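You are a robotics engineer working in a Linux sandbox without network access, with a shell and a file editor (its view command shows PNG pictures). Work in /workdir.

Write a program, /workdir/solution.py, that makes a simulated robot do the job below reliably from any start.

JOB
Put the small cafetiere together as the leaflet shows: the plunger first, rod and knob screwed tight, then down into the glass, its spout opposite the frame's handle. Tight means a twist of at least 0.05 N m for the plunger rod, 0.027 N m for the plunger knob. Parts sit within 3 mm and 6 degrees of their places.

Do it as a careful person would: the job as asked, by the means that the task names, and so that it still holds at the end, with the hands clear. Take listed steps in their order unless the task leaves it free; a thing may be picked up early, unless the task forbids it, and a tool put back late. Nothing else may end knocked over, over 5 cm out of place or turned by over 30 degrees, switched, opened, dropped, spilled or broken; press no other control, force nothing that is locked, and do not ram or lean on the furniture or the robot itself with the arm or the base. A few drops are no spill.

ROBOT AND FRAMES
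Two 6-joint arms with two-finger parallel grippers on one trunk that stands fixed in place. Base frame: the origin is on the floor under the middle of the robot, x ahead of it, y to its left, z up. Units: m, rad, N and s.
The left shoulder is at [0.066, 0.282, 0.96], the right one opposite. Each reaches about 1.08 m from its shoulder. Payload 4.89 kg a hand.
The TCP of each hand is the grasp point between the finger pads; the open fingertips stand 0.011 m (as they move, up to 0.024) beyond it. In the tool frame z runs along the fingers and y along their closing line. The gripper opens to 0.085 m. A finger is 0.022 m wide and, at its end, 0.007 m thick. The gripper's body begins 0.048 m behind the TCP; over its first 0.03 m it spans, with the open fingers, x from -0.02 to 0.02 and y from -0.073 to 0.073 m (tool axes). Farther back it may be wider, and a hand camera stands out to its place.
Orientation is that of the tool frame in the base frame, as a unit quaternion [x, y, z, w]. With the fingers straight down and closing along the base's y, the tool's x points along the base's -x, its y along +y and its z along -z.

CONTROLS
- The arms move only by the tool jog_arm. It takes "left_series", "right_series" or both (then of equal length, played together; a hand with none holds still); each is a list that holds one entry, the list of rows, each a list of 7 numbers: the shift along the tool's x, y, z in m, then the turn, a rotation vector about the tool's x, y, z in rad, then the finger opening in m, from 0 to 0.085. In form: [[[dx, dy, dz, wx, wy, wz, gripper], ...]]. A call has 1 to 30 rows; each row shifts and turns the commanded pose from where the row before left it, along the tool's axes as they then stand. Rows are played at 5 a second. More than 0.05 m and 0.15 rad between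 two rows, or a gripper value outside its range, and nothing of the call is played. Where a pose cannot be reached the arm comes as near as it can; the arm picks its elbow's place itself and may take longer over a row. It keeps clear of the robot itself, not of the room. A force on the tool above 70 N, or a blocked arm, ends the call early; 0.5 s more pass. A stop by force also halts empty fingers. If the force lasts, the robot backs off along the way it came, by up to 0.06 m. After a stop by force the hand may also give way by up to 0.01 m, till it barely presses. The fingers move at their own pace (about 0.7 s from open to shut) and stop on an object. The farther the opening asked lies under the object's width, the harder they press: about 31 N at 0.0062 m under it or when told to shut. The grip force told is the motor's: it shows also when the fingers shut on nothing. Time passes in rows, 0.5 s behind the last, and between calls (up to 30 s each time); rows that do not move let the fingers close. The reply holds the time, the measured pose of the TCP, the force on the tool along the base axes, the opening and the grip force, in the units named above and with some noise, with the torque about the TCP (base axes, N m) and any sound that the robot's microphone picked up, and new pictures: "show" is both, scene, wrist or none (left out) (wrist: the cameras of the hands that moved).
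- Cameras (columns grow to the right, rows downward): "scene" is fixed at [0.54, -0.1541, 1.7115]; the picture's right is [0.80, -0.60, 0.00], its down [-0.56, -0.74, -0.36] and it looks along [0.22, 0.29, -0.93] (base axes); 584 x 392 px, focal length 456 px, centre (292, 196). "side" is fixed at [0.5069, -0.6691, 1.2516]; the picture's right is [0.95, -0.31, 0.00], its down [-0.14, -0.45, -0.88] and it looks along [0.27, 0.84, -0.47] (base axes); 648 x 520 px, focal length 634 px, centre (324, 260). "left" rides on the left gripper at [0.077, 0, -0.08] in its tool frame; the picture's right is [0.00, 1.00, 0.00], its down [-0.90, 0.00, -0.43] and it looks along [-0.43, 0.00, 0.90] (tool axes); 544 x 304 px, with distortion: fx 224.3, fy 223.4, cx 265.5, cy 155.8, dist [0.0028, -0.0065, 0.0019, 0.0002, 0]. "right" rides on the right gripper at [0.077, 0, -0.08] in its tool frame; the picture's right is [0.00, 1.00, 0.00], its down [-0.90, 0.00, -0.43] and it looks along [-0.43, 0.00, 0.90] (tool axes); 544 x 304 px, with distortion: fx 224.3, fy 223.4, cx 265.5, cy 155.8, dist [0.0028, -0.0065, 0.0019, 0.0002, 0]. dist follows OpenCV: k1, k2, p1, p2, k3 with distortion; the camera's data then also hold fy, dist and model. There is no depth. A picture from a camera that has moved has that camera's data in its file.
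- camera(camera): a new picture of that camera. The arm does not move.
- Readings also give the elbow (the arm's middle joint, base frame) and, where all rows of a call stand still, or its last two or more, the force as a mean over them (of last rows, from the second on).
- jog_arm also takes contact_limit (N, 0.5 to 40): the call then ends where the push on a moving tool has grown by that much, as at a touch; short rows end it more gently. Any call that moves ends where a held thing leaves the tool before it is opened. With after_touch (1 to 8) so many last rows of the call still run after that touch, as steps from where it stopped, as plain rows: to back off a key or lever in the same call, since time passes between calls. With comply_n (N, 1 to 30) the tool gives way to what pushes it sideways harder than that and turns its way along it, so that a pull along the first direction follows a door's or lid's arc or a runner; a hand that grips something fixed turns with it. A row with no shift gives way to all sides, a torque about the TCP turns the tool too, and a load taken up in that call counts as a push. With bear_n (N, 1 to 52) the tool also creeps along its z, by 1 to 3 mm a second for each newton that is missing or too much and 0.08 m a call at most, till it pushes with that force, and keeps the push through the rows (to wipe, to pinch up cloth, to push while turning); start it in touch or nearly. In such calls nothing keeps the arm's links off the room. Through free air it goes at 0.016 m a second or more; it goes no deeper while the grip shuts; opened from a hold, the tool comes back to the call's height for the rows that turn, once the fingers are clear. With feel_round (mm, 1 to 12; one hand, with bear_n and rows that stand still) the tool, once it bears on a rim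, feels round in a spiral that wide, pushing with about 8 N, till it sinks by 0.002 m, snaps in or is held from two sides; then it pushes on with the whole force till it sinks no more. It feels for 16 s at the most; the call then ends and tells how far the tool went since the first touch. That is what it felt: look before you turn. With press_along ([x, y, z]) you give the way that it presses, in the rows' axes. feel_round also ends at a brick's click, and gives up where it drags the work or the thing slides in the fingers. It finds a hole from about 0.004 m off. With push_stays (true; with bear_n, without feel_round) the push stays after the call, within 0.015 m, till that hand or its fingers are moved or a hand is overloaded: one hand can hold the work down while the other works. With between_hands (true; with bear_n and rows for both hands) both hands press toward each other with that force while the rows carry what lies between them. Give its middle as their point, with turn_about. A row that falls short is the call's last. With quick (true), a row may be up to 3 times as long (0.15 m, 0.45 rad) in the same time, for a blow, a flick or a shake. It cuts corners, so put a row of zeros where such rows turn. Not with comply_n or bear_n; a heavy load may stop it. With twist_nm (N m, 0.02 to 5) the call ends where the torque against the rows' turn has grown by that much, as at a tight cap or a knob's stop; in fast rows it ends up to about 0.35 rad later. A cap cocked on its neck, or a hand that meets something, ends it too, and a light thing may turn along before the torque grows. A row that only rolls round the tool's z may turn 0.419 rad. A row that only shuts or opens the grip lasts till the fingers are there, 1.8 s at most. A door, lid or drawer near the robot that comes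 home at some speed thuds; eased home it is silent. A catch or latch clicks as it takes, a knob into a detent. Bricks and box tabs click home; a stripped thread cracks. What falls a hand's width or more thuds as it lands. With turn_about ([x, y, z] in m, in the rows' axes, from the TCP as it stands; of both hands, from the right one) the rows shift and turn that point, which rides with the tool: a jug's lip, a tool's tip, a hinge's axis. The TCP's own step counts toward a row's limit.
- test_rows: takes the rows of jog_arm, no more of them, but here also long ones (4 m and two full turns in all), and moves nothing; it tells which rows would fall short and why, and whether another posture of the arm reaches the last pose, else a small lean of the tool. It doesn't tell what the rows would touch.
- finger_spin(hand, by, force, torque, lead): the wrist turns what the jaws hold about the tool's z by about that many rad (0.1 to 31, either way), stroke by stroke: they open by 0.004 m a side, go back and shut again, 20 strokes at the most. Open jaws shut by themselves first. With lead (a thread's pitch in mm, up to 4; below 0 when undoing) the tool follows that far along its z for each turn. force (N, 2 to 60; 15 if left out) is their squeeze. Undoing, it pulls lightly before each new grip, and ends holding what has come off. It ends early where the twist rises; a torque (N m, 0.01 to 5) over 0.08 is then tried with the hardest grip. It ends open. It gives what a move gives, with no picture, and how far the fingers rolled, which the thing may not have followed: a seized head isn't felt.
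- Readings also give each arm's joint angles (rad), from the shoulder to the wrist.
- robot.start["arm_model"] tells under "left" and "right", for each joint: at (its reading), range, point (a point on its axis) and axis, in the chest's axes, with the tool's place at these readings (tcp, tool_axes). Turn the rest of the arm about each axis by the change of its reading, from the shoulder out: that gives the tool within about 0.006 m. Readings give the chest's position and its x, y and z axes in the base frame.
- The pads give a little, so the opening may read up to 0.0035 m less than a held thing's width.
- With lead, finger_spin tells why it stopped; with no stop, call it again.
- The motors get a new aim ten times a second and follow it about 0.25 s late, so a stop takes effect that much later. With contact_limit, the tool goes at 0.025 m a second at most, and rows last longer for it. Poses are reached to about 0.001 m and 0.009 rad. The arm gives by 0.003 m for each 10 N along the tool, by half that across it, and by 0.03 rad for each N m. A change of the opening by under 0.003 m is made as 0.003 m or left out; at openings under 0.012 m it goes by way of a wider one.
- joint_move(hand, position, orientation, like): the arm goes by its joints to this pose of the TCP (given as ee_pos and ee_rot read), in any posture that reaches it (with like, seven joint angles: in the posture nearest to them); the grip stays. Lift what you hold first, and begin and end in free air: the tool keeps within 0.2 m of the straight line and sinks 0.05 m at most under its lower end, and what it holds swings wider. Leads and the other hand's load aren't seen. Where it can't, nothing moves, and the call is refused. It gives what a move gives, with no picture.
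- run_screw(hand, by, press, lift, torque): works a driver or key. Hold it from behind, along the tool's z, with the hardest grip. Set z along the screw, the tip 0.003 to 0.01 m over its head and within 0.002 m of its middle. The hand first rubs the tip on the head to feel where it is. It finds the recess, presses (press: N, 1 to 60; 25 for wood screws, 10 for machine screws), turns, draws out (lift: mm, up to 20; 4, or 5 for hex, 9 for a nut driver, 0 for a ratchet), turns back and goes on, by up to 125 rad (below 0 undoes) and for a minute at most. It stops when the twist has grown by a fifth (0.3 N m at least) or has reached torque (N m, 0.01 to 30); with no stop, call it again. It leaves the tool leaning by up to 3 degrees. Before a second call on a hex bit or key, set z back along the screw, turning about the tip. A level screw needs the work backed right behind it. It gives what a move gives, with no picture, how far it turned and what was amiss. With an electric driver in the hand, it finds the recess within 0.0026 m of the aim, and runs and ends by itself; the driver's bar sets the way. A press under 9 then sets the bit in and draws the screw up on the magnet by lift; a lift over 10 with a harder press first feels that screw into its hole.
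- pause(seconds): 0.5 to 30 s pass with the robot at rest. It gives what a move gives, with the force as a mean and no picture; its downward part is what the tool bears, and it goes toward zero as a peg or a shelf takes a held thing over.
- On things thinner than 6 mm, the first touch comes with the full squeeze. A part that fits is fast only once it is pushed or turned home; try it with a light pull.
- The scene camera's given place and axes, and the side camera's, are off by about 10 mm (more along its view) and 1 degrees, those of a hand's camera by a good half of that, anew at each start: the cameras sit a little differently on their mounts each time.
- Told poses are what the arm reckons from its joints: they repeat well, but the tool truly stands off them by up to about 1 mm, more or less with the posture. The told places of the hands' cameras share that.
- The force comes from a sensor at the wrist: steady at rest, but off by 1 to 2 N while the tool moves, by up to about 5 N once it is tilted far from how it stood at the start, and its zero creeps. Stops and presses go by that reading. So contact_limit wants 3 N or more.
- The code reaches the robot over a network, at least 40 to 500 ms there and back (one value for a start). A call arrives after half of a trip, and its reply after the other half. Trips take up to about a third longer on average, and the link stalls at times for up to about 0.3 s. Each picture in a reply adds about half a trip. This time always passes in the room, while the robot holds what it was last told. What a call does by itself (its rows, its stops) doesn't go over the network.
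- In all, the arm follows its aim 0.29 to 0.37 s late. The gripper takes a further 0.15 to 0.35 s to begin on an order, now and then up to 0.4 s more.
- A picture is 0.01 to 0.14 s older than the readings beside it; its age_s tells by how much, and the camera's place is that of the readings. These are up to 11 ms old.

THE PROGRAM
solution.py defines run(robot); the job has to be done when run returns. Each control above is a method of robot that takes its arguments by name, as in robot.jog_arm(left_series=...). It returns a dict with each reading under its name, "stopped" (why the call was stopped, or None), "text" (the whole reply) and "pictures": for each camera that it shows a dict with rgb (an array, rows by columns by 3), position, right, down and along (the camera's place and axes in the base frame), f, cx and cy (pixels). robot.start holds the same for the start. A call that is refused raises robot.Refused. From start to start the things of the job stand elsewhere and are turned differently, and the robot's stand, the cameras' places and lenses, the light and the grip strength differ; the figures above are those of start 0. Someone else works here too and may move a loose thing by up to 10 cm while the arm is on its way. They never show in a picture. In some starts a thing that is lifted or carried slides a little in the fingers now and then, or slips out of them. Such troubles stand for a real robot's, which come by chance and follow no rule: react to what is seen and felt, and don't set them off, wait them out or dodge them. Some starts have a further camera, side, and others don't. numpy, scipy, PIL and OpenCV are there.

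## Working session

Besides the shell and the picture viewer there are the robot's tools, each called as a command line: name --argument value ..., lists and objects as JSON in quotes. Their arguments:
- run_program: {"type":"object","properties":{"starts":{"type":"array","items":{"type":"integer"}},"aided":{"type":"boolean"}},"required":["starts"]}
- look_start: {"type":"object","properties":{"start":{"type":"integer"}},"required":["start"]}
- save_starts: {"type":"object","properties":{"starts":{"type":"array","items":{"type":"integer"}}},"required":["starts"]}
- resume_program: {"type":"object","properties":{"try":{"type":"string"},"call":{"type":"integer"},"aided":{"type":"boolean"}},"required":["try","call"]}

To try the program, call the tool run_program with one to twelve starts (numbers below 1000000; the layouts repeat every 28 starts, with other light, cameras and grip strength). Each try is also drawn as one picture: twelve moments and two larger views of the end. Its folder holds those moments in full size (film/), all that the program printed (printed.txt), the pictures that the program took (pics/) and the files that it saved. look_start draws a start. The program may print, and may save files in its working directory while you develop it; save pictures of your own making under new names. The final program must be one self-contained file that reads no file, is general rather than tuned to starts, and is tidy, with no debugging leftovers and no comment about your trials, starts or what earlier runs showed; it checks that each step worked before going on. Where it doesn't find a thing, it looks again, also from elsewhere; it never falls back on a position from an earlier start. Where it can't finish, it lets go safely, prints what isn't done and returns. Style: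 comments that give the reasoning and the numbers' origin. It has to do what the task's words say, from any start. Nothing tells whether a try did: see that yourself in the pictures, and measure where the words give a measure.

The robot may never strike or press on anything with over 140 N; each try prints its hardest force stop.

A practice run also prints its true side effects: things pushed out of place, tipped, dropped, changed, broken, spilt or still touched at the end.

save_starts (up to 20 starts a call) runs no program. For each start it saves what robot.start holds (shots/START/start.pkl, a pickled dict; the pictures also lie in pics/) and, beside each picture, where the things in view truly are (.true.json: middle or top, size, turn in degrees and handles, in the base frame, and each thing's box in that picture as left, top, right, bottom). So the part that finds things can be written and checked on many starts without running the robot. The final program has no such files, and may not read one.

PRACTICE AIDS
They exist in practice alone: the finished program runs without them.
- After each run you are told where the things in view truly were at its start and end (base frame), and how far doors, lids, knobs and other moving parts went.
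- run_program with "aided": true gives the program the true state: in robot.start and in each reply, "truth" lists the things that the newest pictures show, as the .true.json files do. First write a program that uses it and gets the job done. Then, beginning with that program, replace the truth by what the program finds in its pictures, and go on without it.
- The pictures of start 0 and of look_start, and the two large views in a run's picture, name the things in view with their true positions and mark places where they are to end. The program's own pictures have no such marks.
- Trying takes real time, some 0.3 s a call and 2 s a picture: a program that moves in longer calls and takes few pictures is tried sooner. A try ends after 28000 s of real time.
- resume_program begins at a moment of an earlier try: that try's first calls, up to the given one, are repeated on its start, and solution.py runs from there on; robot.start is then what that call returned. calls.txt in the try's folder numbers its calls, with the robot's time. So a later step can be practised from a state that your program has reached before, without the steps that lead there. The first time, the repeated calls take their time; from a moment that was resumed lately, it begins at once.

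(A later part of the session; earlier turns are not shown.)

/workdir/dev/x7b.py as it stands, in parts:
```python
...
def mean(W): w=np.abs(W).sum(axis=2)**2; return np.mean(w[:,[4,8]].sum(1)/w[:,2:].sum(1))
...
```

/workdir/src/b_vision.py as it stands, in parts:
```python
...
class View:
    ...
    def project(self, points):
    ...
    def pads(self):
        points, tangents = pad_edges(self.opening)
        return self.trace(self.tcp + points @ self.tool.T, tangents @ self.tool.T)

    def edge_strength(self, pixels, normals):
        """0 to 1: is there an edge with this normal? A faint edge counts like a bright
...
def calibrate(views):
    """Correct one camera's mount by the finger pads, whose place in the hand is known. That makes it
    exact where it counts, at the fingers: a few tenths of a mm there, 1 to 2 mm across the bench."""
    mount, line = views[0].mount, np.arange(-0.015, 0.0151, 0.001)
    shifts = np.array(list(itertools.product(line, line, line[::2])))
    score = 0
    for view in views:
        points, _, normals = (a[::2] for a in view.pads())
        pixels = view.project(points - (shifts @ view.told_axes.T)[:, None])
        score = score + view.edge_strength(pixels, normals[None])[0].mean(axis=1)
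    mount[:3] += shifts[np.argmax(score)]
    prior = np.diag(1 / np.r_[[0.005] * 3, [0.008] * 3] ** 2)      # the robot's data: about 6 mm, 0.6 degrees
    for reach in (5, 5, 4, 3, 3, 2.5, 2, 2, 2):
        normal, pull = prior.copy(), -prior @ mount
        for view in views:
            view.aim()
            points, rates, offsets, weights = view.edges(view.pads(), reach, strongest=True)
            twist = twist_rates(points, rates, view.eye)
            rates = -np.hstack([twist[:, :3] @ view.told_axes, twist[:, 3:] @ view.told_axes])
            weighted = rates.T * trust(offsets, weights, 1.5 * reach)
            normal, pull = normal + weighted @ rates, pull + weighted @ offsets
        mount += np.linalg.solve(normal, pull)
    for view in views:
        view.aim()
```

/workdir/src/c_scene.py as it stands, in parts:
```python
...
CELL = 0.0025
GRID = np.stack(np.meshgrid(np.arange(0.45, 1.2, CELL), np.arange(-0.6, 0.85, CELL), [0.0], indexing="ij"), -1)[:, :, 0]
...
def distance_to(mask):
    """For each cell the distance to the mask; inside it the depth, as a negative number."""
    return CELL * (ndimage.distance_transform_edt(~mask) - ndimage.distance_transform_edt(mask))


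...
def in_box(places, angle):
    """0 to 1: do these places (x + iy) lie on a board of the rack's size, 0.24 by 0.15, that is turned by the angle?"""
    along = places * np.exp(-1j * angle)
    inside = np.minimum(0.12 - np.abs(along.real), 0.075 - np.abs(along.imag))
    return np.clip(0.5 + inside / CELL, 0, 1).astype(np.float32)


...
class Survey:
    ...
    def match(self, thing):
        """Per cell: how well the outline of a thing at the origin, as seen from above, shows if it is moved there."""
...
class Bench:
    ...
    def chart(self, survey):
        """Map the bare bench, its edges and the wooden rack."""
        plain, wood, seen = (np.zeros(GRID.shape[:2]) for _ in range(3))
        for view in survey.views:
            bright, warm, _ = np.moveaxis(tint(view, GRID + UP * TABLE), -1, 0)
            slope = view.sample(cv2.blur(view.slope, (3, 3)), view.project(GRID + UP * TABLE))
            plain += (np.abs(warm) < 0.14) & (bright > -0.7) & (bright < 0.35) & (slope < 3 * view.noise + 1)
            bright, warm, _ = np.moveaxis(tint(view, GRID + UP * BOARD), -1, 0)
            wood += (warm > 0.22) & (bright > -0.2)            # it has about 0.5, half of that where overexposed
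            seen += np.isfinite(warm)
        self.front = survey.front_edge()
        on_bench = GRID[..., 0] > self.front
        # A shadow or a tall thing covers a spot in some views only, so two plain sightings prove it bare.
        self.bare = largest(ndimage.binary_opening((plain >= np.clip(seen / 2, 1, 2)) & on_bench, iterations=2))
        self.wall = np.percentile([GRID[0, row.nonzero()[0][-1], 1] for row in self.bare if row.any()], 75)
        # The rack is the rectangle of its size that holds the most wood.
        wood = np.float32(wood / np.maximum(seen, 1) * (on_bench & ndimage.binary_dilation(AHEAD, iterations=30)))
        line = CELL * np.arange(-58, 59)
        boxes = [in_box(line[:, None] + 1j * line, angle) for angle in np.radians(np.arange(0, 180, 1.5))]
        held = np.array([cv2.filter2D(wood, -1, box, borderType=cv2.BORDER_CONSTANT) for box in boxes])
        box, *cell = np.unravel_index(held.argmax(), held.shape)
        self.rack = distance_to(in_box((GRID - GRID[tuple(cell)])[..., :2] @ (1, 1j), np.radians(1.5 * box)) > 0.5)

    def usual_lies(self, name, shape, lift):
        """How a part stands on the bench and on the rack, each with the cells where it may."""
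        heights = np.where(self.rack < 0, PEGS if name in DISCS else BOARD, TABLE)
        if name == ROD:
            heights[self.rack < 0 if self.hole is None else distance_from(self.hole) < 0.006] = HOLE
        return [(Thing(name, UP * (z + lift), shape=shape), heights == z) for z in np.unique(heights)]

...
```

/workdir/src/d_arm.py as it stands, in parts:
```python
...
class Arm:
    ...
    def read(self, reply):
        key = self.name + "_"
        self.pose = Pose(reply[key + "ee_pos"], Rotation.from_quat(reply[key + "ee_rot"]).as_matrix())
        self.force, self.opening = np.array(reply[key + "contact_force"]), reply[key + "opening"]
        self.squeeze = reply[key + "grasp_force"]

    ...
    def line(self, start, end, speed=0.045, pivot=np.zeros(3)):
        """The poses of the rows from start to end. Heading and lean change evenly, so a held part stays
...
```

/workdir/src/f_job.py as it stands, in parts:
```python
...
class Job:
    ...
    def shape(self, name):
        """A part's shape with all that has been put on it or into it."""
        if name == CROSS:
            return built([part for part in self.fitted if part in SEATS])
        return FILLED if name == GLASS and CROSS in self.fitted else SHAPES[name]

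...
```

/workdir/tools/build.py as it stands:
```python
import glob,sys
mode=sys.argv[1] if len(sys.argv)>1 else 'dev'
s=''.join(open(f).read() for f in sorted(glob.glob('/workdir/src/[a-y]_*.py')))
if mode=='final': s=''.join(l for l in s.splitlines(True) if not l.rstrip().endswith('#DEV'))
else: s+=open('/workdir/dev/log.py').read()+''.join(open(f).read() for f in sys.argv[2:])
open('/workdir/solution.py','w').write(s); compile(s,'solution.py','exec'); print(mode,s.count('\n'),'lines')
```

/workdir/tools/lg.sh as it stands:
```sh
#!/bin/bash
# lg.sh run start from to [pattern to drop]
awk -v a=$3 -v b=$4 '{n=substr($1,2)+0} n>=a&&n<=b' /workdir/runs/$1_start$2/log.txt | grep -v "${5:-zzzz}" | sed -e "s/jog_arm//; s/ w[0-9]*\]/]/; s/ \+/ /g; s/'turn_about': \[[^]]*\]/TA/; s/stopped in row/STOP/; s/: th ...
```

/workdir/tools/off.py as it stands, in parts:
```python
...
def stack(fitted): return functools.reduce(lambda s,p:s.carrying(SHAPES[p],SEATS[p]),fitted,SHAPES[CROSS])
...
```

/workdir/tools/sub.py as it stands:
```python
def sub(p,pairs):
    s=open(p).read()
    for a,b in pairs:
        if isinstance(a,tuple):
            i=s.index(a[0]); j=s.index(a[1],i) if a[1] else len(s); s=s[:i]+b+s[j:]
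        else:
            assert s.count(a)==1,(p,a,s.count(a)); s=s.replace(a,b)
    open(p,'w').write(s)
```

```bash
cd /workdir; cat > /tmp/p.py <<'EOF'
exec(open('/workdir/tools/sub.py').read())
sub('src/b_vision.py',[
(("    shifts = np.array(list(itertools.product(line, line, line[::2])))","    prior = np.diag(1 / np.r_"),
"""    shifts = np.stack(np.meshgrid(line, line, line[::2], indexing="ij"), -1).reshape(len(line), -1, 3)
    score = np.zeros(shifts.shape[:2])
    for view in views:
        points, _, normals = (a[::2] for a in view.pads())
        for i, layer in enumerate(shifts):     # a coarse search first, layer by layer to spare memory
            pixels = view.project(points - (layer @ view.told_axes.T)[:, None])
            score[i] += view.edge_strength(pixels, normals[None])[0].mean(axis=1)
    mount[:3] += shifts.reshape(-1, 3)[score.argmax()]
"""),
])
sub('src/c_scene.py',[
(("        line = CELL * np.arange(-58, 59)","\n    def usual_lies"),
"""        line, boxes = CELL * np.arange(-58, 59), []
        for angle in np.radians(np.arange(0, 180, 1.5)):
            held = cv2.filter2D(wood, -1, in_box(line[:, None] + 1j * line, angle), borderType=cv2.BORDER_CONSTANT)
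            boxes.append((held.max(), GRID.reshape(-1, 3)[held.argmax()], angle))
        _, middle, angle = max(boxes, key=lambda box: box[0])
        self.rack = distance_to(in_box((GRID - middle)[..., :2] @ (1, 1j), angle) > 0.5)
"""),
])
EOF
python /tmp/p.py; python tools/build.py final; OMP_NUM_THREADS=1 python dev/mem.py; python tools/build.py dev; ps aux | grep -c "dev/"
```

```text
final 1818 lines
start (93, 91)
tour (152, 152) 0.1
cal (152, 152) 0.6
chart (204, 177) 2.1
find (252, 223) 12.2
CacheInfo(hits=44, misses=13, maxsize=None, currsize=13) complex64
adopt (252, 223) 12.5
[[-1.100e-04 -3.520e-03  7.250e-03 -9.180e-03 -8.980e-03 -5.280e-03]
 [-8.000e-05  2.560e-03 -3.000e-05 -1.127e-02 -8.200e-03  4.180e-03]] 61020.391495318436 [(array([ 0.73241, -0.11659,  0.768  ]), 0.644), (array([ 0.73449, -0.19852,  0.768  ]), 0.682), (array([0.85738, 0.24488, 0.74   ]), 0.467), (array([0.70975, 0.14444, 0.74   ]), 0.685)]
del (252, 223) 12.5
gc (252, 221) 12.5
dev 1907 lines
4
```

```bash
cd /workdir; ps aux --sort=-%mem | head -4 | awk '{print $2,$3,$4,$6,$12,$13}'; free -m | head -2
```

```text
PID %CPU %MEM RSS  
1 0.9 0.3 13168 --firecracker-init --addr
6389 0.0 0.1 4228 aux --sort=-%mem
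               total        used        free      shared  buff/cache   available
Mem:            3984         358        3424          13         430        3626
```

run_program --starts '[200,201,202,203,204,205,206,207,208,209,210,211]' --aided true

```text
start 200: the program ran to its end; ended at 855 s after 399 calls; force stops 0; side effects: none; picture: runs/027_start200/film.png
truly, at the start (base frame, m): cafetiere frame middle [0.824, 0.264, 0.785], turned -3.0 degrees; cafetiere glass middle [0.724, 0.102, 0.805], turned 106.0 degrees; cross plate middle [0.673, 0.298, 0.753], turned 43.0 degrees; fine filter middle [0.791, -0.139, 0.769], turned 92.0 degrees; coarse filter middle [0.794, -0.221, 0.769], turned 92.0 degrees; spiral plate middle [0.789, -0.057, 0.771], turned 92.0 degrees; lid strainer middle [0.691, -0.143, 0.752], turned -67.0 degrees; domed lid middle [0.977, -0.15, 0.752], turned 133.0 degrees; plunger rod middle [0.874, -0.222, 0.818], turned 92.0 degrees; plunger knob middle [0.927, 0.173, 0.751], turned 174.0 degrees; drying rack middle [0.829, -0.138, 0.758], turned -88.0 degrees; ring burr middle [0.77, -0.49, 0.752], turned 90.0 degrees
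truly, at the end (base frame, m): cafetiere frame middle [0.824, 0.264, 0.785], turned -4.0 degrees; cafetiere glass middle [0.801, 0.266, 0.813], turned -3.0 degrees; cross plate middle [0.802, 0.267, 0.765], turned 153.0 degrees; fine filter middle [0.802, 0.266, 0.759], turned 154.0 degrees; coarse filter middle [0.802, 0.266, 0.762], turned -145.0 degrees; spiral plate middle [0.802, 0.266, 0.767], turned 140.0 degrees; lid strainer middle [0.802, 0.267, 0.878], turned 44.0 degrees; domed lid middle [0.802, 0.267, 0.892], turned -129.0 degrees; plunger rod middle [0.802, 0.267, 0.844], turned 164.0 degrees; plunger knob middle [0.802, 0.267, 0.921], turned -102.0 degrees
The cafetiere is together.

start 201: the program ran to its end; ended at 798 s after 372 calls; force stops 0; side effects: none; picture: runs/027_start201/film.png
truly, at the start (base frame, m): cafetiere frame middle [0.754, 0.275, 0.785], turned -166.0 degrees; cafetiere glass middle [0.893, 0.436, 0.805], turned -6.0 degrees; cross plate middle [0.911, 0.173, 0.753], turned -87.0 degrees; fine filter middle [0.74, -0.073, 0.769], turned 74.0 degrees; coarse filter middle [0.717, -0.152, 0.769], turned 74.0 degrees; spiral plate middle [0.763, 0.005, 0.771], turned 74.0 degrees; lid strainer middle [0.966, 0.014, 0.752], turned -30.0 degrees; domed lid middle [0.865, -0.171, 0.76], turned 157.0 degrees; plunger rod middle [0.792, -0.178, 0.818], turned 74.0 degrees; plunger knob middle [0.809, 0.14, 0.751], turned -154.0 degrees; drying rack middle [0.776, -0.084, 0.758], turned -106.0 degrees
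truly, at the end (base frame, m): cafetiere frame middle [0.755, 0.275, 0.785], turned -167.0 degrees; cafetiere glass middle [0.776, 0.281, 0.813], turned -166.0 degrees; cross plate middle [0.777, 0.281, 0.765], turned -49.0 degrees; fine filter middle [0.777, 0.281, 0.759], turned 117.0 degrees; coarse filter middle [0.777, 0.281, 0.762], turned 141.0 degrees; spiral plate middle [0.777, 0.28, 0.767], turned 135.0 degrees; lid strainer middle [0.777, 0.281, 0.878], turned -36.0 degrees; domed lid middle [0.777, 0.281, 0.892], turned -165.0 degrees; plunger rod middle [0.777, 0.281, 0.844], turned 143.0 degrees; plunger knob middle [0.777, 0.281, 0.921], turned -163.0 degrees
The cafetiere is together.

start 202: the program ran to its end; ended at 838 s after 377 calls; force stops 0; side effects: none; picture: runs/027_start202/film.png
truly, at the start (base frame, m): cafetiere frame middle [0.805, 0.485, 0.785], turned 92.0 degrees; cafetiere glass middle [0.676, 0.499, 0.805], turned 178.0 degrees; cross plate middle [0.673, 0.162, 0.753], turned -106.0 degrees; fine filter middle [0.742, -0.025, 0.769], turned 90.0 degrees; coarse filter middle [0.742, -0.107, 0.769], turned 90.0 degrees; spiral plate middle [0.742, 0.057, 0.771], turned 90.0 degrees; lid strainer middle [0.91, 0.146, 0.752], turned -77.0 degrees; domed lid middle [0.798, -0.203, 0.752], turned -155.0 degrees; plunger rod middle [0.822, -0.11, 0.818], turned 90.0 degrees; plunger knob middle [0.651, 0.333, 0.751], turned 161.0 degrees; drying rack middle [0.78, -0.025, 0.758], turned -90.0 degrees; ring burr middle [0.72, -0.34, 0.752], turned 90.0 degrees
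truly, at the end (base frame, m): cafetiere frame middle [0.805, 0.485, 0.785], turned 92.0 degrees; cafetiere glass middle [0.807, 0.463, 0.813], turned 89.0 degrees; cross plate middle [0.806, 0.463, 0.765], turned 42.0 degrees; fine filter middle [0.806, 0.463, 0.759], turned -123.0 degrees; coarse filter middle [0.806, 0.463, 0.762], turned -122.0 degrees; spiral plate middle [0.806, 0.463, 0.767], turned -139.0 degrees; lid strainer middle [0.806, 0.463, 0.878], turned 16.0 degrees; domed lid middle [0.805, 0.463, 0.892], turned -31.0 degrees; plunger rod middle [0.806, 0.463, 0.844], turned -104.0 degrees; plunger knob middle [0.806, 0.463, 0.921], turned 0.0 degrees; crank middle [0.665, -0.579, 0.752], turned -90.0 degrees; grounds drawer middle [0.721, -0.44, 0.76], turned -90.0 degrees
The cafetiere is together.

start 203: the program ran to its end; ended at 749 s after 359 calls; force stops 0; side effects: none; picture: runs/027_start203/film.png
truly, at the start (base frame, m): cafetiere frame middle [0.832, 0.212, 0.785], turned -69.0 degrees; cafetiere glass middle [0.786, 0.407, 0.805], turned 44.0 degrees; cross plate middle [0.686, 0.099, 0.753], turned -105.0 degrees; fine filter middle [0.793, -0.108, 0.769], turned 60.0 degrees; coarse filter middle [0.751, -0.179, 0.769], turned 60.0 degrees; spiral plate middle [0.835, -0.038, 0.771], turned 60.0 degrees; lid strainer middle [0.634, -0.014, 0.752], turned 88.0 degrees; domed lid middle [0.648, -0.186, 0.752], turned -89.0 degrees; plunger rod middle [0.819, -0.222, 0.818], turned 60.0 degrees; plunger knob middle [0.691, 0.264, 0.751], turned 63.0 degrees; ring burr middle [0.72, -0.39, 0.752], turned 90.0 degrees; drying rack middle [0.826, -0.128, 0.758], turned -120.0 degrees
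truly, at the end (base frame, m): cafetiere frame middle [0.832, 0.212, 0.785], turned -71.0 degrees; cafetiere glass middle [0.825, 0.233, 0.813], turned -70.0 degrees; cross plate middle [0.825, 0.234, 0.765], turned 152.0 degrees; fine filter middle [0.825, 0.234, 0.759], turned -44.0 degrees; coarse filter middle [0.825, 0.234, 0.762], turned -44.0 degrees; spiral plate middle [0.825, 0.233, 0.767], turned -44.0 degrees; lid strainer middle [0.825, 0.234, 0.878], turned 171.0 degrees; domed lid middle [0.825, 0.234, 0.892], turned 9.0 degrees; plunger rod middle [0.825, 0.234, 0.844], turned -38.0 degrees; plunger knob middle [0.825, 0.234, 0.921], turned 103.0 degrees; grounds drawer middle [0.721, -0.49, 0.76], turned -90.0 degrees; crank middle [0.665, -0.629, 0.752], turned -90.0 degrees; ring burr middle [0.72, -0.39, 0.752], turned 90.0 degrees
The cafetiere is together.

start 204: the program ran to its end; ended at 950 s after 402 calls; force stops 0; side effects: none; picture: runs/027_start204/film.png
truly, at the start (base frame, m): cafetiere frame middle [0.78, 0.137, 0.785], turned -32.0 degrees; cafetiere glass middle [0.899, 0.319, 0.805], turned -23.0 degrees; cross plate middle [0.739, 0.359, 0.753], turned 108.0 degrees; fine filter middle [0.744, -0.125, 0.769], turned 89.0 degrees; coarse filter middle [0.743, -0.207, 0.769], turned 89.0 degrees; spiral plate middle [0.744, -0.043, 0.771], turned 89.0 degrees; lid strainer middle [0.632, 0.146, 0.752], turned 175.0 degrees; domed lid middle [0.927, 0.068, 0.752], turned -43.0 degrees; plunger rod middle [0.823, -0.211, 0.818], turned 89.0 degrees; plunger knob middle [0.66, 0.024, 0.751], turned 87.0 degrees; drying rack middle [0.782, -0.126, 0.758], turned -91.0 degrees; ring burr middle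 [0.72, -0.39, 0.752], turned 90.0 degrees
truly, at the end (base frame, m): cafetiere frame middle [0.78, 0.137, 0.785], turned -32.0 degrees; cafetiere glass middle [0.761, 0.149, 0.813], turned -32.0 degrees; cross plate middle [0.761, 0.15, 0.765], turned -148.0 degrees; fine filter middle [0.761, 0.15, 0.759], turned -166.0 degrees; coarse filter middle [0.761, 0.15, 0.762], turned -122.0 degrees; spiral plate middle [0.761, 0.15, 0.767], turned -138.0 degrees; lid strainer middle [0.761, 0.15, 0.878], turned -73.0 degrees; domed lid middle [0.76, 0.15, 0.892], turned 36.0 degrees; plunger rod middle [0.761, 0.15, 0.844], turned -133.0 degrees; plunger knob middle [0.761, 0.15, 0.921], turned -123.0 degrees; grounds drawer middle [0.721, -0.49, 0.76], turned -90.0 degrees; crank middle [0.665, -0.629, 0.752], turned -90.0 degrees; ring burr middle [0.72, -0.39, 0.752], turned 90.0 degrees
Could not yet screw the plunger rod tight: the plunger rod turns without getting tight.
The cafetiere is together.

start 205: the program ran to its end; ended at 746 s after 357 calls; force stops 0; side effects: none; picture: runs/027_start205/film.png
truly, at the start (base frame, m): cafetiere frame middle [0.865, 0.32, 0.785], turned 81.0 degrees; cafetiere glass middle [0.751, 0.369, 0.805], turned 65.0 degrees; cross plate middle [0.773, 0.137, 0.753], turned -91.0 degrees; fine filter middle [0.788, -0.228, 0.769], turned 92.0 degrees; coarse filter middle [0.791, -0.31, 0.769], turned 92.0 degrees; spiral plate middle [0.785, -0.146, 0.771], turned 92.0 degrees; lid strainer middle [0.971, -0.175, 0.752], turned -64.0 degrees; domed lid middle [0.951, -0.364, 0.752], turned -113.0 degrees; plunger rod middle [0.871, -0.31, 0.818], turned 92.0 degrees; plunger knob middle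 [0.733, 0.217, 0.751], turned 127.0 degrees; drying rack middle [0.826, -0.226, 0.758], turned -88.0 degrees; ring burr middle [0.77, -0.49, 0.752], turned 90.0 degrees
truly, at the end (base frame, m): cafetiere frame middle [0.865, 0.319, 0.785], turned 81.0 degrees; cafetiere glass middle [0.862, 0.296, 0.813], turned 82.0 degrees; cross plate middle [0.862, 0.297, 0.765], turned 124.0 degrees; fine filter middle [0.862, 0.296, 0.759], turned -46.0 degrees; coarse filter middle [0.862, 0.296, 0.762], turned -44.0 degrees; spiral plate middle [0.863, 0.296, 0.767], turned -56.0 degrees; lid strainer middle [0.862, 0.296, 0.878], turned 121.0 degrees; domed lid middle [0.863, 0.297, 0.892], turned 161.0 degrees; plunger rod middle [0.862, 0.297, 0.844], turned -29.0 degrees; plunger knob middle [0.862, 0.297, 0.921], turned -68.0 degrees
Could not yet lay the cross plate out: the cross plate is not where it was.
The cafetiere is together.

start 206: the program ran to its end; ended at 889 s after 376 calls; force stops 0; side effects: none; picture: runs/027_start206/film.png
truly, at the start (base frame, m): cafetiere frame middle [0.718, 0.184, 0.785], turned 84.0 degrees; cafetiere glass middle [0.851, 0.491, 0.805], turned -19.0 degrees; cross plate middle [0.909, 0.226, 0.753], turned 87.0 degrees; fine filter middle [0.76, -0.115, 0.769], turned 84.0 degrees; coarse filter middle [0.751, -0.197, 0.769], turned 84.0 degrees; spiral plate middle [0.769, -0.034, 0.771], turned 84.0 degrees; lid strainer middle [0.977, 0.11, 0.752], turned -43.0 degrees; domed lid middle [0.798, -0.306, 0.752], turned 165.0 degrees; plunger rod middle [0.83, -0.208, 0.818], turned 84.0 degrees; plunger knob middle [0.903, 0.334, 0.751], turned -78.0 degrees; drying rack middle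 [0.798, -0.119, 0.758], turned -96.0 degrees; ring burr middle [0.77, -0.44, 0.752], turned 90.0 degrees
truly, at the end (base frame, m): cafetiere frame middle [0.718, 0.184, 0.785], turned 84.0 degrees; cafetiere glass middle [0.715, 0.162, 0.813], turned 84.0 degrees; cross plate middle [0.715, 0.162, 0.765], turned 178.0 degrees; fine filter middle [0.716, 0.162, 0.759], turned 175.0 degrees; coarse filter middle [0.716, 0.162, 0.762], turned -108.0 degrees; spiral plate middle [0.715, 0.161, 0.767], turned -138.0 degrees; lid strainer middle [0.716, 0.162, 0.878], turned -151.0 degrees; domed lid middle [0.716, 0.162, 0.892], turned 101.0 degrees; plunger rod middle [0.715, 0.162, 0.844], turned -164.0 degrees; plunger knob middle [0.715, 0.162, 0.921], turned 172.0 degrees
Could not yet put the plunger knob on: the plunger knob is not where it was.
The cafetiere is together.

start 207: the program ran to its end; ended at 982 s after 391 calls; force stops 0; side effects: none; picture: runs/027_start207/film.png
truly, at the start (base frame, m): cafetiere frame middle [0.818, 0.257, 0.785], turned -176.0 degrees; cafetiere glass middle [0.751, 0.078, 0.805], turned -149.0 degrees; cross plate middle [0.933, -0.023, 0.753], turned -170.0 degrees; fine filter middle [0.751, -0.141, 0.769], turned 90.0 degrees; coarse filter middle [0.752, -0.223, 0.769], turned 90.0 degrees; spiral plate middle [0.751, -0.059, 0.771], turned 90.0 degrees; lid strainer middle [0.921, 0.098, 0.752], turned 79.0 degrees; domed lid middle [0.657, -0.028, 0.752], turned 104.0 degrees; plunger rod middle [0.832, -0.226, 0.818], turned 90.0 degrees; plunger knob middle [0.619, 0.217, 0.751], turned 42.0 degrees; ring burr middle [0.72, -0.44, 0.752], turned 90.0 degrees; crank knob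 middle [0.82, -0.43, 0.757], turned 90.0 degrees; drying rack middle [0.789, -0.141, 0.758], turned -90.0 degrees; grounds drawer middle [0.721, -0.54, 0.76], turned -90.0 degrees
truly, at the end (base frame, m): cafetiere frame middle [0.819, 0.258, 0.785], turned -175.0 degrees; cafetiere glass middle [0.841, 0.259, 0.813], turned -175.0 degrees; cross plate middle [0.841, 0.259, 0.765], turned -144.0 degrees; fine filter middle [0.841, 0.259, 0.759], turned 93.0 degrees; coarse filter middle [0.841, 0.26, 0.762], turned 107.0 degrees; spiral plate middle [0.842, 0.259, 0.767], turned 93.0 degrees; lid strainer middle [0.841, 0.26, 0.878], turned 174.0 degrees; domed lid middle [0.84, 0.26, 0.892], turned -135.0 degrees; plunger rod middle [0.841, 0.259, 0.844], turned 114.0 degrees; plunger knob middle [0.841, 0.259, 0.921], turned -178.0 degrees; ring burr middle [0.72, -0.44, 0.752], turned 90.0 degrees; grounds drawer middle [0.721, -0.54, 0.76], turned -90.0 degrees
Could not yet lay the cross plate out: the right hand did not get where it was sent (stopped in row 5 (right hand): the held thing left the tool; the commanded pose is now the measured one).
The cafetiere is together.

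start 208: the program ran to its end; ended at 794 s after 380 calls; force stops 0; side effects: none; picture: runs/027_start208/film.png
truly, at the start (base frame, m): cafetiere frame middle [0.913, 0.141, 0.785], turned -5.0 degrees; cafetiere glass middle [0.736, 0.314, 0.805], turned 70.0 degrees; cross plate middle [0.745, 0.184, 0.753], turned -118.0 degrees; fine filter middle [0.874, -0.208, 0.769], turned 89.0 degrees; coarse filter middle [0.873, -0.29, 0.769], turned 89.0 degrees; spiral plate middle [0.875, -0.126, 0.771], turned 89.0 degrees; lid strainer middle [0.68, -0.147, 0.752], turned -167.0 degrees; domed lid middle [0.966, -0.023, 0.752], turned 148.0 degrees; plunger rod middle [0.953, -0.293, 0.818], turned 89.0 degrees; plunger knob middle [0.728, -0.01, 0.751], turned -35.0 degrees; ring burr middle [0.77, -0.49, 0.752], turned 90.0 degrees
truly, at the end (base frame, m): cafetiere frame middle [0.912, 0.141, 0.785], turned -5.0 degrees; cafetiere glass middle [0.89, 0.143, 0.813], turned -5.0 degrees; cross plate middle [0.89, 0.143, 0.765], turned 16.0 degrees; fine filter middle [0.89, 0.144, 0.759], turned -143.0 degrees; coarse filter middle [0.889, 0.143, 0.762], turned -137.0 degrees; spiral plate middle [0.889, 0.143, 0.767], turned -135.0 degrees; lid strainer middle [0.889, 0.143, 0.878], turned -55.0 degrees; domed lid middle [0.889, 0.143, 0.892], turned -120.0 degrees; plunger rod middle [0.89, 0.143, 0.844], turned -115.0 degrees; plunger knob middle [0.89, 0.143, 0.921], turned 57.0 degrees
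The cafetiere is together.

start 209: the program ran to its end; ended at 1223 s after 454 calls; force stops 0; side effects: none; picture: runs/027_start209/film.png
truly, at the start (base frame, m): cafetiere frame middle [0.937, 0.488, 0.785], turned -153.0 degrees; cafetiere glass middle [0.8, 0.174, 0.805], turned -7.0 degrees; cross plate middle [0.893, 0.176, 0.753], turned 6.0 degrees; fine filter middle [0.847, -0.02, 0.769], turned 85.0 degrees; coarse filter middle [0.84, -0.102, 0.769], turned 85.0 degrees; spiral plate middle [0.854, 0.062, 0.771], turned 85.0 degrees; lid strainer middle [0.919, 0.279, 0.752], turned 53.0 degrees; domed lid middle [1.009, 0.085, 0.752], turned -36.0 degrees; plunger rod middle [0.92, -0.112, 0.818], turned 85.0 degrees; plunger knob middle [0.773, 0.441, 0.751], turned -135.0 degrees
truly, at the end (base frame, m): cafetiere frame middle [0.937, 0.488, 0.785], turned -153.0 degrees; cafetiere glass middle [0.785, 0.181, 0.805], turned -6.0 degrees; cross plate middle [0.786, 0.181, 0.767], turned -107.0 degrees; fine filter middle [0.785, 0.18, 0.761], turned 110.0 degrees; coarse filter middle [0.786, 0.18, 0.764], turned 143.0 degrees; spiral plate middle [0.786, 0.181, 0.768], turned 98.0 degrees; lid strainer middle [0.802, 0.178, 0.884], turned -135.0 degrees; domed lid middle [0.804, 0.179, 0.898], turned 150.0 degrees; plunger rod middle [0.797, 0.179, 0.845], turned 153.0 degrees; plunger knob middle [0.807, 0.178, 0.921], turned 35.0 degrees
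Could not yet set the glass into the frame, spout opposite the handle: the glass slipped out of the fingers.
Could not yet set the glass into the frame, spout opposite the handle: the cafetiere glass is not where it was.
Could not yet set the glass into the frame, spout opposite the handle: cannot find the cafetiere frame, the cafetiere glass.
Could not yet set the glass into the frame, spout opposite the handle: the cafetiere glass is not where it was.
Could not yet set the glass into the frame, spout opposite the handle: the cafetiere glass is not where it was.
Not done: set the glass into the frame, spout opposite the handle.

start 210: the program ran to its end; ended at 869 s after 420 calls; force stops 0; side effects: none; picture: runs/027_start210/film.png
truly, at the start (base frame, m): cafetiere frame middle [0.872, 0.28, 0.785], turned 139.0 degrees; cafetiere glass middle [0.739, 0.412, 0.805], turned 11.0 degrees; cross plate middle [0.843, 0.436, 0.753], turned -179.0 degrees; fine filter middle [0.836, 0.058, 0.769], turned 83.0 degrees; coarse filter middle [0.826, -0.024, 0.769], turned 83.0 degrees; spiral plate middle [0.847, 0.139, 0.771], turned 83.0 degrees; lid strainer middle [0.738, -0.187, 0.752], turned 4.0 degrees; domed lid middle [0.694, 0.16, 0.752], turned -2.0 degrees; plunger rod middle [0.905, -0.037, 0.818], turned 83.0 degrees; plunger knob middle [0.672, 0.338, 0.751], turned 175.0 degrees; ring burr middle [0.72, -0.34, 0.752], turned 90.0 degrees
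truly, at the end (base frame, m): cafetiere frame middle [0.871, 0.28, 0.785], turned 137.0 degrees; cafetiere glass middle [0.889, 0.264, 0.813], turned 140.0 degrees; cross plate middle [0.889, 0.264, 0.765], turned 10.0 degrees; fine filter middle [0.889, 0.264, 0.759], turned -89.0 degrees; coarse filter middle [0.889, 0.263, 0.762], turned -59.0 degrees; spiral plate middle [0.889, 0.264, 0.767], turned -76.0 degrees; lid strainer middle [0.889, 0.264, 0.878], turned -40.0 degrees; domed lid middle [0.889, 0.264, 0.892], turned -50.0 degrees; plunger rod middle [0.889, 0.264, 0.844], turned -101.0 degrees; plunger knob middle [0.889, 0.264, 0.921], turned 121.0 degrees; crank middle [0.665, -0.579, 0.752], turned -90.0 degrees; grounds drawer middle [0.721, -0.44, 0.76], turned -90.0 degrees
The cafetiere is together.

start 211: the program ran to its end; ended at 332 s after 99 calls; force stops 0; side effects: none; picture: runs/027_start211/film.png
truly, at the start (base frame, m): cafetiere frame middle [0.936, 0.189, 0.785], turned -26.0 degrees; cafetiere glass middle [0.678, 0.326, 0.805], turned 28.0 degrees; cross plate middle [0.774, 0.126, 0.753], turned -151.0 degrees; fine filter middle [0.792, -0.125, 0.769], turned 90.0 degrees; coarse filter middle [0.792, -0.207, 0.769], turned 90.0 degrees; spiral plate middle [0.792, -0.043, 0.771], turned 90.0 degrees; lid strainer middle [0.973, 0.001, 0.752], turned -131.0 degrees; domed lid middle [0.695, -0.063, 0.752], turned 120.0 degrees; plunger rod middle [0.872, -0.21, 0.818], turned 90.0 degrees; plunger knob middle [0.799, 0.277, 0.751], turned -156.0 degrees; drying rack middle [0.83, -0.125, 0.758], turned -90.0 degrees; ring burr middle [0.77, -0.44, 0.752], turned 90.0 degrees; crank knob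 middle [0.87, -0.43, 0.757], turned 90.0 degrees
truly, at the end (base frame, m): cafetiere frame middle [0.936, 0.189, 0.785], turned -26.0 degrees; cafetiere glass middle [0.678, 0.326, 0.805], turned 28.0 degrees; cross plate middle [0.741, 0.109, 0.753], turned -151.0 degrees; fine filter middle [0.771, 0.046, 0.741], turned 115.0 degrees; coarse filter middle [0.792, -0.207, 0.769], turned 90.0 degrees; spiral plate middle [0.792, -0.043, 0.771], turned 90.0 degrees; lid strainer middle [0.973, 0.001, 0.752], turned -131.0 degrees; domed lid middle [0.695, -0.063, 0.752], turned 120.0 degrees; plunger rod middle [0.872, -0.21, 0.818], turned 90.0 degrees; plunger knob middle [0.799, 0.277, 0.751], turned -156.0 degrees
Could not yet put the fine filter on: the right hand did not get where it was sent (stopped in row 5 (right hand): the held thing left the tool; the commanded pose is now the measured one).
Could not yet put the fine filter on: the fingers shut to 0.0519 m at the fine filter, which is 0.0588 m wide.
Could not yet put the fine filter on: the left hand did not get where it was sent (stopped in row 1 (left hand): the held thing left the tool; the commanded pose is now the measured one).
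Could not yet put the fine filter on: the fingers shut to 0.0528 m at the fine filter, which is 0.0588 m wide.
Could not yet put the fine filter on: the fingers shut to 0.0524 m at the fine filter, which is 0.0588 m wide.
Not done: put the fine filter on; put the coarse filter on; put the spiral plate on; put the plunger rod on; screw the plunger rod tight; put the lid strainer on; put the domed lid on; put the plunger knob on; screw the plunger knob tight; lower the plunger into the glass; set the glass into the frame, spout opposite the handle.
```

```bash
cd /workdir; grep -n "TROUBLE" runs/027_start211/log.txt | cut -c1-80; W=190 tools/lg.sh 027 211 30 70 "neighbour|drift" | head -60
```

```text
61:[36 t89 w158] TROUBLE the right hand did not get where it was sent (stopped i
84:[52 t150 w223] TROUBLE the fingers shut to 0.0519 m at the fine filter, which
105:[66 t208 w288] TROUBLE the left hand did not get where it was sent (stopped 
128:[82 t267 w356] TROUBLE the fingers shut to 0.0528 m at the fine filter, whic
152:[98 t327 w426] TROUBLE the fingers shut to 0.0524 m at the fine filter, whic
[30 t78] r n2 p[0.7914, -0.1262, 0.7835] F[0.3, 0.4, 0.3] Tz0.0 op0.0692 g0 
[31 t80] r n1 p[0.7913, -0.1262, 0.7836] F[0.1, 0.4, 0.4] Tz0.0 op0.0588 g22 
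[32 t82] PIC r n1 p[0.7913, -0.1262, 0.7836] F[0.2, 0.3, 0.5] Tz0.0 op0.0588 g22 
[32 t82] held err [-0.7 -1.1 0.3]
[32 t82] inhand fine filter 0.62 [ 0.5 0.6 -0.2] 0.007 err [-0.7 -1.1 0.3] tilt 0 op 0.0588
[33 t83] r n4 p[0.7918, -0.126, 0.803] F[0.2, -0.3, -0.5] Tz-0.01 op0.0588 g22 
[34 t86] r n11 p[0.7415, 0.1103, 0.9316] F[0.2, -0.6, -0.1] Tz0.0 op0.0588 g22 
[35 t88] PIC r n1 p[0.7415, 0.1102, 0.9314] F[0.2, -0.2, -0.1] Tz0.0 op0.0588 g20 
[35 t88] inhand fine filter 0.54 [ 2.2 1.5 -2.1] -0.041 err [-0.5 -0.8 -2.9] tilt 1 op 0.0588
[35 t88] look cross plate moved [-1. -1. 0.] sup 0.36 share 1.0 err [-0.6 -0. 0. ]
[35 t88] neighbour spiral plate 1.0 0.59
[35 t88] neighbour glass 0.85 0.45
[36 t89] r n8 p[0.7915, 0.0223, 0.9278] F[0.2, 0.3, 0.2] Tz0.0 op0.0519 g0 STOP 5 (right hand): the held thing left the tool; the commanded pose is now the measured one
[36 t89] TROUBLE the right hand did not get where it was sent (STOP 5 (right hand): the held thing left the tool; the commanded pose is now the measured one)
[37 t94] r n17 p[0.4288, -0.4596, 1.0795] F[0.6, 0.2, -0.1] Tz-0.02 op0.0519 g0 
[38 t97] PIC l n14 p[0.6999, 0.3495, 0.9998] F[-0.5, 0.0, 0.1] Tz0.0 op0.0853 g0 r n14 p[0.7016, -0.0208, 1.0003] F[0.0, 0.1, -0.1] Tz0.0 op0.0848 g0 q7 0.377 
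[39 t100] PIC l n8 p[0.7001, 0.1496, 0.9996] F[-0.5, 0.3, -0.2] Tz0.01 op0.0601 g0 r n8 p[0.7014, -0.2508, 1.0005] F[0.7, 0.4, -0.3] Tz-0.01 op0.0601 g0 q7 0.052 
[40 t103] PIC l n7 p[0.8496, 0.1494, 0.9998] F[-0.6, -0.1, 0.0] Tz0.01 op0.02 g0 r n7 p[0.851, -0.2518, 1.0014] F[0.2, 0.1, -0.1] Tz0.0 op0.02 g0 q7 0.049 
[41 t105] PIC l n8 p[0.8501, 0.3498, 0.9999] F[-0.6, 0.1, -0.6] Tz0.0 op0.04 g0 r n8 p[0.8121, -0.0209, 1.0009] F[-0.4, 0.0, 0.0] Tz-0.01 op0.04 g0 q7 0.335 
[41 t105] survey [] fine filtr[0. 0.4 0. ]0.66 coarse fit[-0.5 -0.3 0. ]0.61 cafetieref[1.4 0.5 0. ]0.33 ko[0.3 0.1 0. ]0.63 lid straie[0.3 0.3 0. ]0.47 cross plae[0.8 1. 0. ]0.50 spiral plt
[41 t105] bearings glass 204.7 true 208.0 [-0.1 0.3 0. ] frame 333.2 true 334.0 [0.8 0.6 0. ]
[41 t105] STEP put the fine filter on
[41 t105] take fine filter right pitch -0.0 [105. 75.]
[42 t132] l n11 p[0.43, 0.3293, 1.0798] F[-0.8, -0.1, -0.6] Tz0.0 op0.04 g0 
[43 t136] r n15 p[0.7722, 0.0441, 0.9317] F[0.2, -0.5, 0.1] Tz0.0 op0.0687 g0 
[44 t137] PIC r n1 p[0.7722, 0.044, 0.9318] F[0.2, -0.7, 0.2] Tz0.0 op0.0687 g0 
[44 t137] look fine filter moved [ 0.1 -1.2 0. ] sup 0.71 share 1.0 err [ 0.1 -0.7 0. ]
[45 t139] r n7 p[0.7703, 0.0441, 0.7817] F[0.6, -0.6, 0.0] Tz0.0 op0.0687 g0 
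[46 t140] PIC r n1 p[0.7703, 0.0441, 0.7818] F[0.6, -0.5, 0.2] Tz0.0 op0.0687 g0 
[46 t140] look fine filter moved [-0.1 0.3 0. ] sup 0.68 share 1.0 err [ 0. -0.4 0. ]
[47 t142] r n2 p[0.7703, 0.0442, 0.7818] F[0.2, -0.4, -0.1] Tz-0.01 op0.0687 g0 
[48 t143] r n2 p[0.7699, 0.0448, 0.782] F[0.3, -0.5, -0.1] Tz-0.01 op0.0687 g0 
[49 t145] {CL: 7} r n5 p[0.7702, 0.045, 0.7613] F[0.3, -0.1, 0.0] Tz0.0 op0.0687 g0 
[50 t146] r n2 p[0.7706, 0.0443, 0.76] F[0.6, -0.4, 0.1] Tz0.0 op0.0687 g0 
[51 t148] r n1 p[0.7707, 0.0446, 0.7633] F[-0.5, -0.3, 6.4] Tz0.0 op0.0519 g0 
[52 t150] r n1 p[0.7707, 0.0447, 0.7634] F[0.2, 0.0, -0.1] Tz-0.01 op0.0687 g0 
[52 t150] TROUBLE the fingers shut to 0.0519 m at the fine filter, which is 0.0588 m wide
[53 t155] r n20 p[0.4275, -0.4612, 1.0741] F[0.1, -0.3, 0.1] Tz-0.02 op0.0687 g0 
[54 t159] PIC l n14 p[0.6998, 0.3492, 0.9988] F[-0.3, 0.4, -0.6] Tz0.0 op0.0853 g0 r n14 p[0.7021, -0.0205, 1.0003] F[0.4, -0.2, 0.0] Tz0.0 op0.0848 g0 q7 0.377 
[55 t161] PIC l n8 p[0.6991, 0.1488, 0.9993] F[-0.2, -0.3, -0.3] Tz0.0 op0.0601 g0 r n8 p[0.7013, -0.2506, 1.0003] F[-0.3, 0.3, -0.2] Tz-0.01 op0.0601 g0 q7 0.054 
[56 t164] PIC l n7 p[0.8489, 0.1492, 0.9981] F[-0.4, 0.4, 0.1] Tz0.0 op0.02 g0 r n7 p[0.8516, -0.2512, 1.0002] F[0.1, -0.4, 0.1] Tz-0.01 op0.02 g0 q7 0.042 
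[57 t166] PIC l n8 p[0.85, 0.3484, 0.9976] F[-0.5, -0.2, 0.1] Tz0.01 op0.04 g0 r n8 p[0.8119, -0.0207, 1.0009] F[0.2, -0.5, -0.4] Tz0.0 op0.04 g0 q7 0.33 
[57 t166] survey [] fine filtr[0.5 0.7 0. ]0.71 coarse fit[-0.3 0.1 0. ]0.65 cafetieref[0.4 0.6 0. ]0.33 ko[0.5 0.2 0. ]0.67 lid straie[0.2 0.1 0. ]0.48 cross plae[0.8 1.1 0. ]0.52 spiral pl
[57 t166] bearings glass 204.7 true 208.0 [-0.1 1.6 0. ] frame 333.3 true 334.0 [0.3 0.6 0. ]
[57 t166] STEP put the fine filter on
[57 t166] take fine filter left pitch -0.0 [285. 315.]
[58 t193] r n15 p[0.431, -0.46, 1.08] F[0.5, -0.2, 0.4] Tz-0.01 op0.04 g0 
[59 t197] l n11 p[0.7685, 0.0448, 0.9304] F[-0.2, -0.2, -0.1] Tz0.01 op0.0692 g0 
[60 t198] PIC l n1 p[0.7685, 0.0448, 0.9304] F[-0.4, -0.1, 0.0] Tz0.01 op0.0692 g0 
[60 t198] look fine filter moved [ 0.2 -0.3 0. ] sup 0.84 share 1.0 err [0.7 0.4 0. ]
[61 t200] l n7 p[0.7712, 0.045, 0.7814] F[-1.2, 0.0, 0.1] Tz0.02 op0.0692 g0 
[62 t201] PIC l n1 p[0.7712, 0.045, 0.7815] F[-1.0, 0.0, -0.2] Tz0.01 op0.0692 g0 
[62 t201] look fine filter moved [-0.1 0.5 0. ] sup 0.74 share 1.0 err [0.6 0.9 0. ]
[63 t203] l n2 p[0.7705, 0.0459, 0.7814] F[-0.6, 0.1, -0.6] Tz0.01 op0.0692 g0 
[64 t204] {CL: 7} l n4 p[0.7705, 0.0459, 0.7618] F[-1.1, -0.2, -0.6] Tz0.01 op0.0692 g0 
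[65 t206] l n2 p[0.7706, 0.0459, 0.7596] F[-0.5, 0.3, -0.1] Tz0.01 op0.0692 g0 
[66 t208] l n1 p[0.7708, 0.0459, 0.7632] F[0.6, 0.0, 0.8] Tz-0.01 op0.0512 g0 STOP 1 (left hand): the held thing left the tool; the commanded pose is now the measured one
[66 t208] TROUBLE the left hand did not get where it was sent (STOP 1 (left hand): the held thing left the tool; the commanded pose is now the measured one)
[67 t212] l n17 p[0.4298, 0.3297, 1.0786] F[-0.3, -0.1, -0.3] Tz0.0 op0.0512 g0 
[68 t216] PIC l n14 p[0.6996, 0.3499, 1.0006] F[-0.3, -0.4, -0.2] Tz-0.01 op0.0853 g0 r n14 p[0.6994, -0.0201, 0.999] F[0.2, -0.3, 0.0] Tz-0.01 op0.0853 g0 q7 0.38 
```

```bash
cd /workdir; grep -n "TROUBLE\|take cafe" runs/027_start209/log.txt | cut -c1-100; n=$(grep "TROUBLE" runs/027_start209/log.txt | head -1 | sed 's/\[\([0-9]*\) .*/\1/'); W=260 tools/lg.sh 027 209 $((n-9)) $((n+8)) "neighbour|drift"
```

```text
553:[363 t890 w1383] take cafetiere glass left pitch 0.8 [ 45. 330.]
572:[377 t924 w1450] TROUBLE the glass slipped out of the fingers
600:[395 t993 w1519] take cafetiere glass left pitch -0.8 [225. 150.]
607:[399 t1004 w1527] TROUBLE the cafetiere glass is not where it was
624:[412 t1061 w1604] TROUBLE cannot find the cafetiere frame, the cafetiere glass
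653:[431 t1141 w1681] take cafetiere glass left pitch 0.8 [ 45. 330.]
657:[433 t1146 w1685] TROUBLE the cafetiere glass is not where it was
685:[451 t1214 w1756] take cafetiere glass left pitch 0.95 [300.  60.]
689:[453 t1219 w1760] TROUBLE the cafetiere glass is not where it was
[368 t900] l n2 p[0.7974, 0.1729, 0.9651] F[0.5, 0.4, -0.8] Tz-0.07 op0.0852 g0 
[369 t902] l n2 p[0.7977, 0.1722, 0.9652] F[1.0, 0.8, -0.4] Tz-0.04 op0.0852 g0 
[370 t907] {CL: 7} l n24 p[0.798, 0.1722, 0.8481] F[0.7, 0.7, 0.0] Tz-0.03 op0.0852 g0 
[371 t909] l n2 p[0.7981, 0.1722, 0.8461] F[0.8, 0.5, 0.1] Tz0.0 op0.0852 g0 
[372 t911] l n1 p[0.7981, 0.1721, 0.8461] F[0.8, 0.6, -0.2] Tz-0.03 op0.0672 g38 
[373 t912] PIC l n1 p[0.7981, 0.1721, 0.8461] F[0.6, 0.7, 0.1] Tz-0.05 op0.0672 g37 
[373 t912] held err [0.6 0.4 0.2]
[373 t912] inhand glass 0.66 [-0. 0.1 3. ] 0.008 err [0.6 0.4 0.2] tilt 0 op 0.0672
[374 t914] l n4 p[0.7981, 0.1725, 0.865] F[0.5, 1.0, -3.9] Tz-0.06 op0.0672 g37 
[375 t917] l n4 p[0.7981, 0.1724, 0.9808] F[1.0, 0.4, -1.9] Tz-0.03 op0.0684 g36 
[376 t922] {CL: 5} l n27 p[0.7985, 0.1723, 0.8943] F[0.5, 0.4, 1.0] Tz-0.04 op0.0684 g36 STOP 20 (left hand)
[377 t924] l n3 p[0.7979, 0.1724, 0.8945] F[0.3, 0.5, -0.3] Tz-0.06 op0.0852 g0 
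[377 t924] TROUBLE the glass slipped out of the fingers
[378 t928] l n14 p[0.4302, 0.3298, 1.0802] F[1.0, 0.6, 0.2] Tz-0.01 op0.0852 g0 
[379 t932] PIC l n14 p[0.6994, 0.3498, 0.9992] F[1.1, 0.4, 0.4] Tz-0.01 op0.0852 g0 r n14 p[0.7006, -0.0205, 0.9995] F[-0.8, 0.0, -1.1] Tz-0.02 op0.0852 g0 q7 0.377 
[380 t935] PIC l n8 p[0.699, 0.1495, 0.9989] F[0.6, 0.6, 0.4] Tz-0.01 op0.0604 g0 r n8 p[0.6998, -0.2502, 0.9998] F[-0.6, 1.0, -0.8] Tz-0.02 op0.0604 g0 q7 0.054 
[381 t938] PIC l n7 p[0.8491, 0.1494, 0.9987] F[0.6, 0.2, 0.4] Tz-0.01 op0.0204 g0 r n7 p[0.8499, -0.2511, 0.999] F[-0.4, 0.2, -0.7] Tz-0.01 op0.0204 g0 q7 0.042 
[382 t941] PIC l n8 p[0.8499, 0.3494, 0.9989] F[1.1, 0.0, 0.4] Tz-0.03 op0.0404 g0 r n8 p[0.8106, -0.0202, 0.9997] F[-0.4, 0.4, -0.8] Tz-0.01 op0.0404 g0 q7 0.33 
[382 t941] survey ['glass'] cafetieref[-2.8 -1.2 0. ]0.19
[383 t951] PIC l n7 p[0.6599, 0.3748, 0.9993] F[1.3, 0.6, 1.0] Tz-0.02 op0.0852 g0 r n7 p[0.6608, 0.0041, 0.999] F[0.0, 0.7, 0.3] Tz0.0 op0.0852 g0 q7 0.429 
[384 t954] PIC l n8 p[0.6592, 0.1748, 0.9994] F[1.3, 0.5, 0.2] Tz0.0 op0.0604 g0 r n8 p[0.6604, -0.2256, 0.9997] F[-0.5, 0.4, -0.7] Tz-0.01 op0.0604 g0 q7 0.098 
[385 t957] PIC l n7 p[0.8091, 0.175, 0.999] F[0.8, 0.8, 0.6] Tz-0.02 op0.0204 g0 r n7 p[0.8106, -0.2256, 0.9998] F[-0.3, 0.8, -0.8] Tz-0.02 op0.0204 g0 q7 0.079 
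```

```bash
cd /workdir; cat > /tmp/q.py <<'EOF'
import glob,re
for f in sorted(glob.glob('runs/02*/log.txt')):
    L=open(f).read().splitlines(); name=None
    for i,l in enumerate(L):
        if '] take ' in l: name=l.split('] take ')[1]; k=0
        m=re.search(r' p\[([^]]*)\] F\[([^]]*)\].* op([\d.]+)( g\d+)?',l)
        if name and re.match('fine|coarse|spiral',name) and m and 'contact_limit\': 7' in l and eval(m[1])[2]<0.775:
            print(f[5:17],name[:40]); 
            for x in L[i:i+7]:
                m=re.search(r' p\[([^]]*)\] F\[([^]]*)\].* op([\d.]+)( g\d+)?',x)
                if m: print('    ',x.split()[0],eval(m[1])[2],eval(m[2])[2],m[3],m[4],x[-60:] if 'stopped' in x else '')
                elif 'held err' in x or 'TROUB' in x: print('    ',x[:70])
EOF
python /tmp/q.py
```

```text
024_start164 fine filter left pitch -0.4 [105.  60.]
     [77 0.7677 0.8 0.0693  g0 
     [78 0.7654 0.3 0.0693  g0 
     [79 0.7655 0.5 0.0587  g23 
     [80 0.7655 0.4 0.0587  g23 
     [80 t286 w1164] held err [-0.3 -1.1  6.3]
     [81 0.7795 -0.1 0.052  g0 ng left the tool; the commanded pose is now the measured one
027_start211 fine filter right pitch -0.0 [105.  75.]
     [49 0.7613 0.0 0.0687  g0 
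     [50 0.76 0.1 0.0687  g0 
     [51 0.7633 6.4 0.0519  g0 
     [52 0.7634 -0.1 0.0687  g0 
     [52 t150 w223] TROUBLE the fingers shut to 0.0519 m at the fine filter
     [53 1.0741 0.1 0.0687  g0 
     [54 0.9988 -0.6 0.0848  g0 
027_start211 fine filter left pitch -0.0 [285. 315.]
     [64 0.7618 -0.6 0.0692  g0 
     [65 0.7596 -0.1 0.0692  g0 
     [66 0.7632 0.8 0.0512  g0 ng left the tool; the commanded pose is now the measured one
     [66 t208 w288] TROUBLE the left hand did not get where it was sent (st
     [67 1.0786 -0.3 0.0512  g0 
     [68 1.0006 -0.2 0.0853  g0 
     [69 1.0005 -0.4 0.0603  g0 
027_start211 fine filter right pitch -0.0 [300. 300.]
     [79 0.7621 0.3 0.0692  g0 
     [80 0.7599 -0.1 0.0692  g0 
     [81 0.7626 5.2 0.0528  g1 
     [82 0.7628 0.2 0.0692  g0 
     [82 t267 w356] TROUBLE the fingers shut to 0.0528 m at the fine filter
     [83 1.0806 0.1 0.0692  g0 
027_start211 fine filter left pitch -0.0 [105.  75.]
     [95 0.7615 0.2 0.0692  g0 
     [96 0.7609 0.3 0.0692  g0 
     [97 0.7632 5.3 0.0524  g1 
     [98 0.7632 0.4 0.0692  g0 
     [98 t327 w426] TROUBLE the fingers shut to 0.0524 m at the fine filter
     [99 1.0769 -0.2 0.0692  g0 
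```

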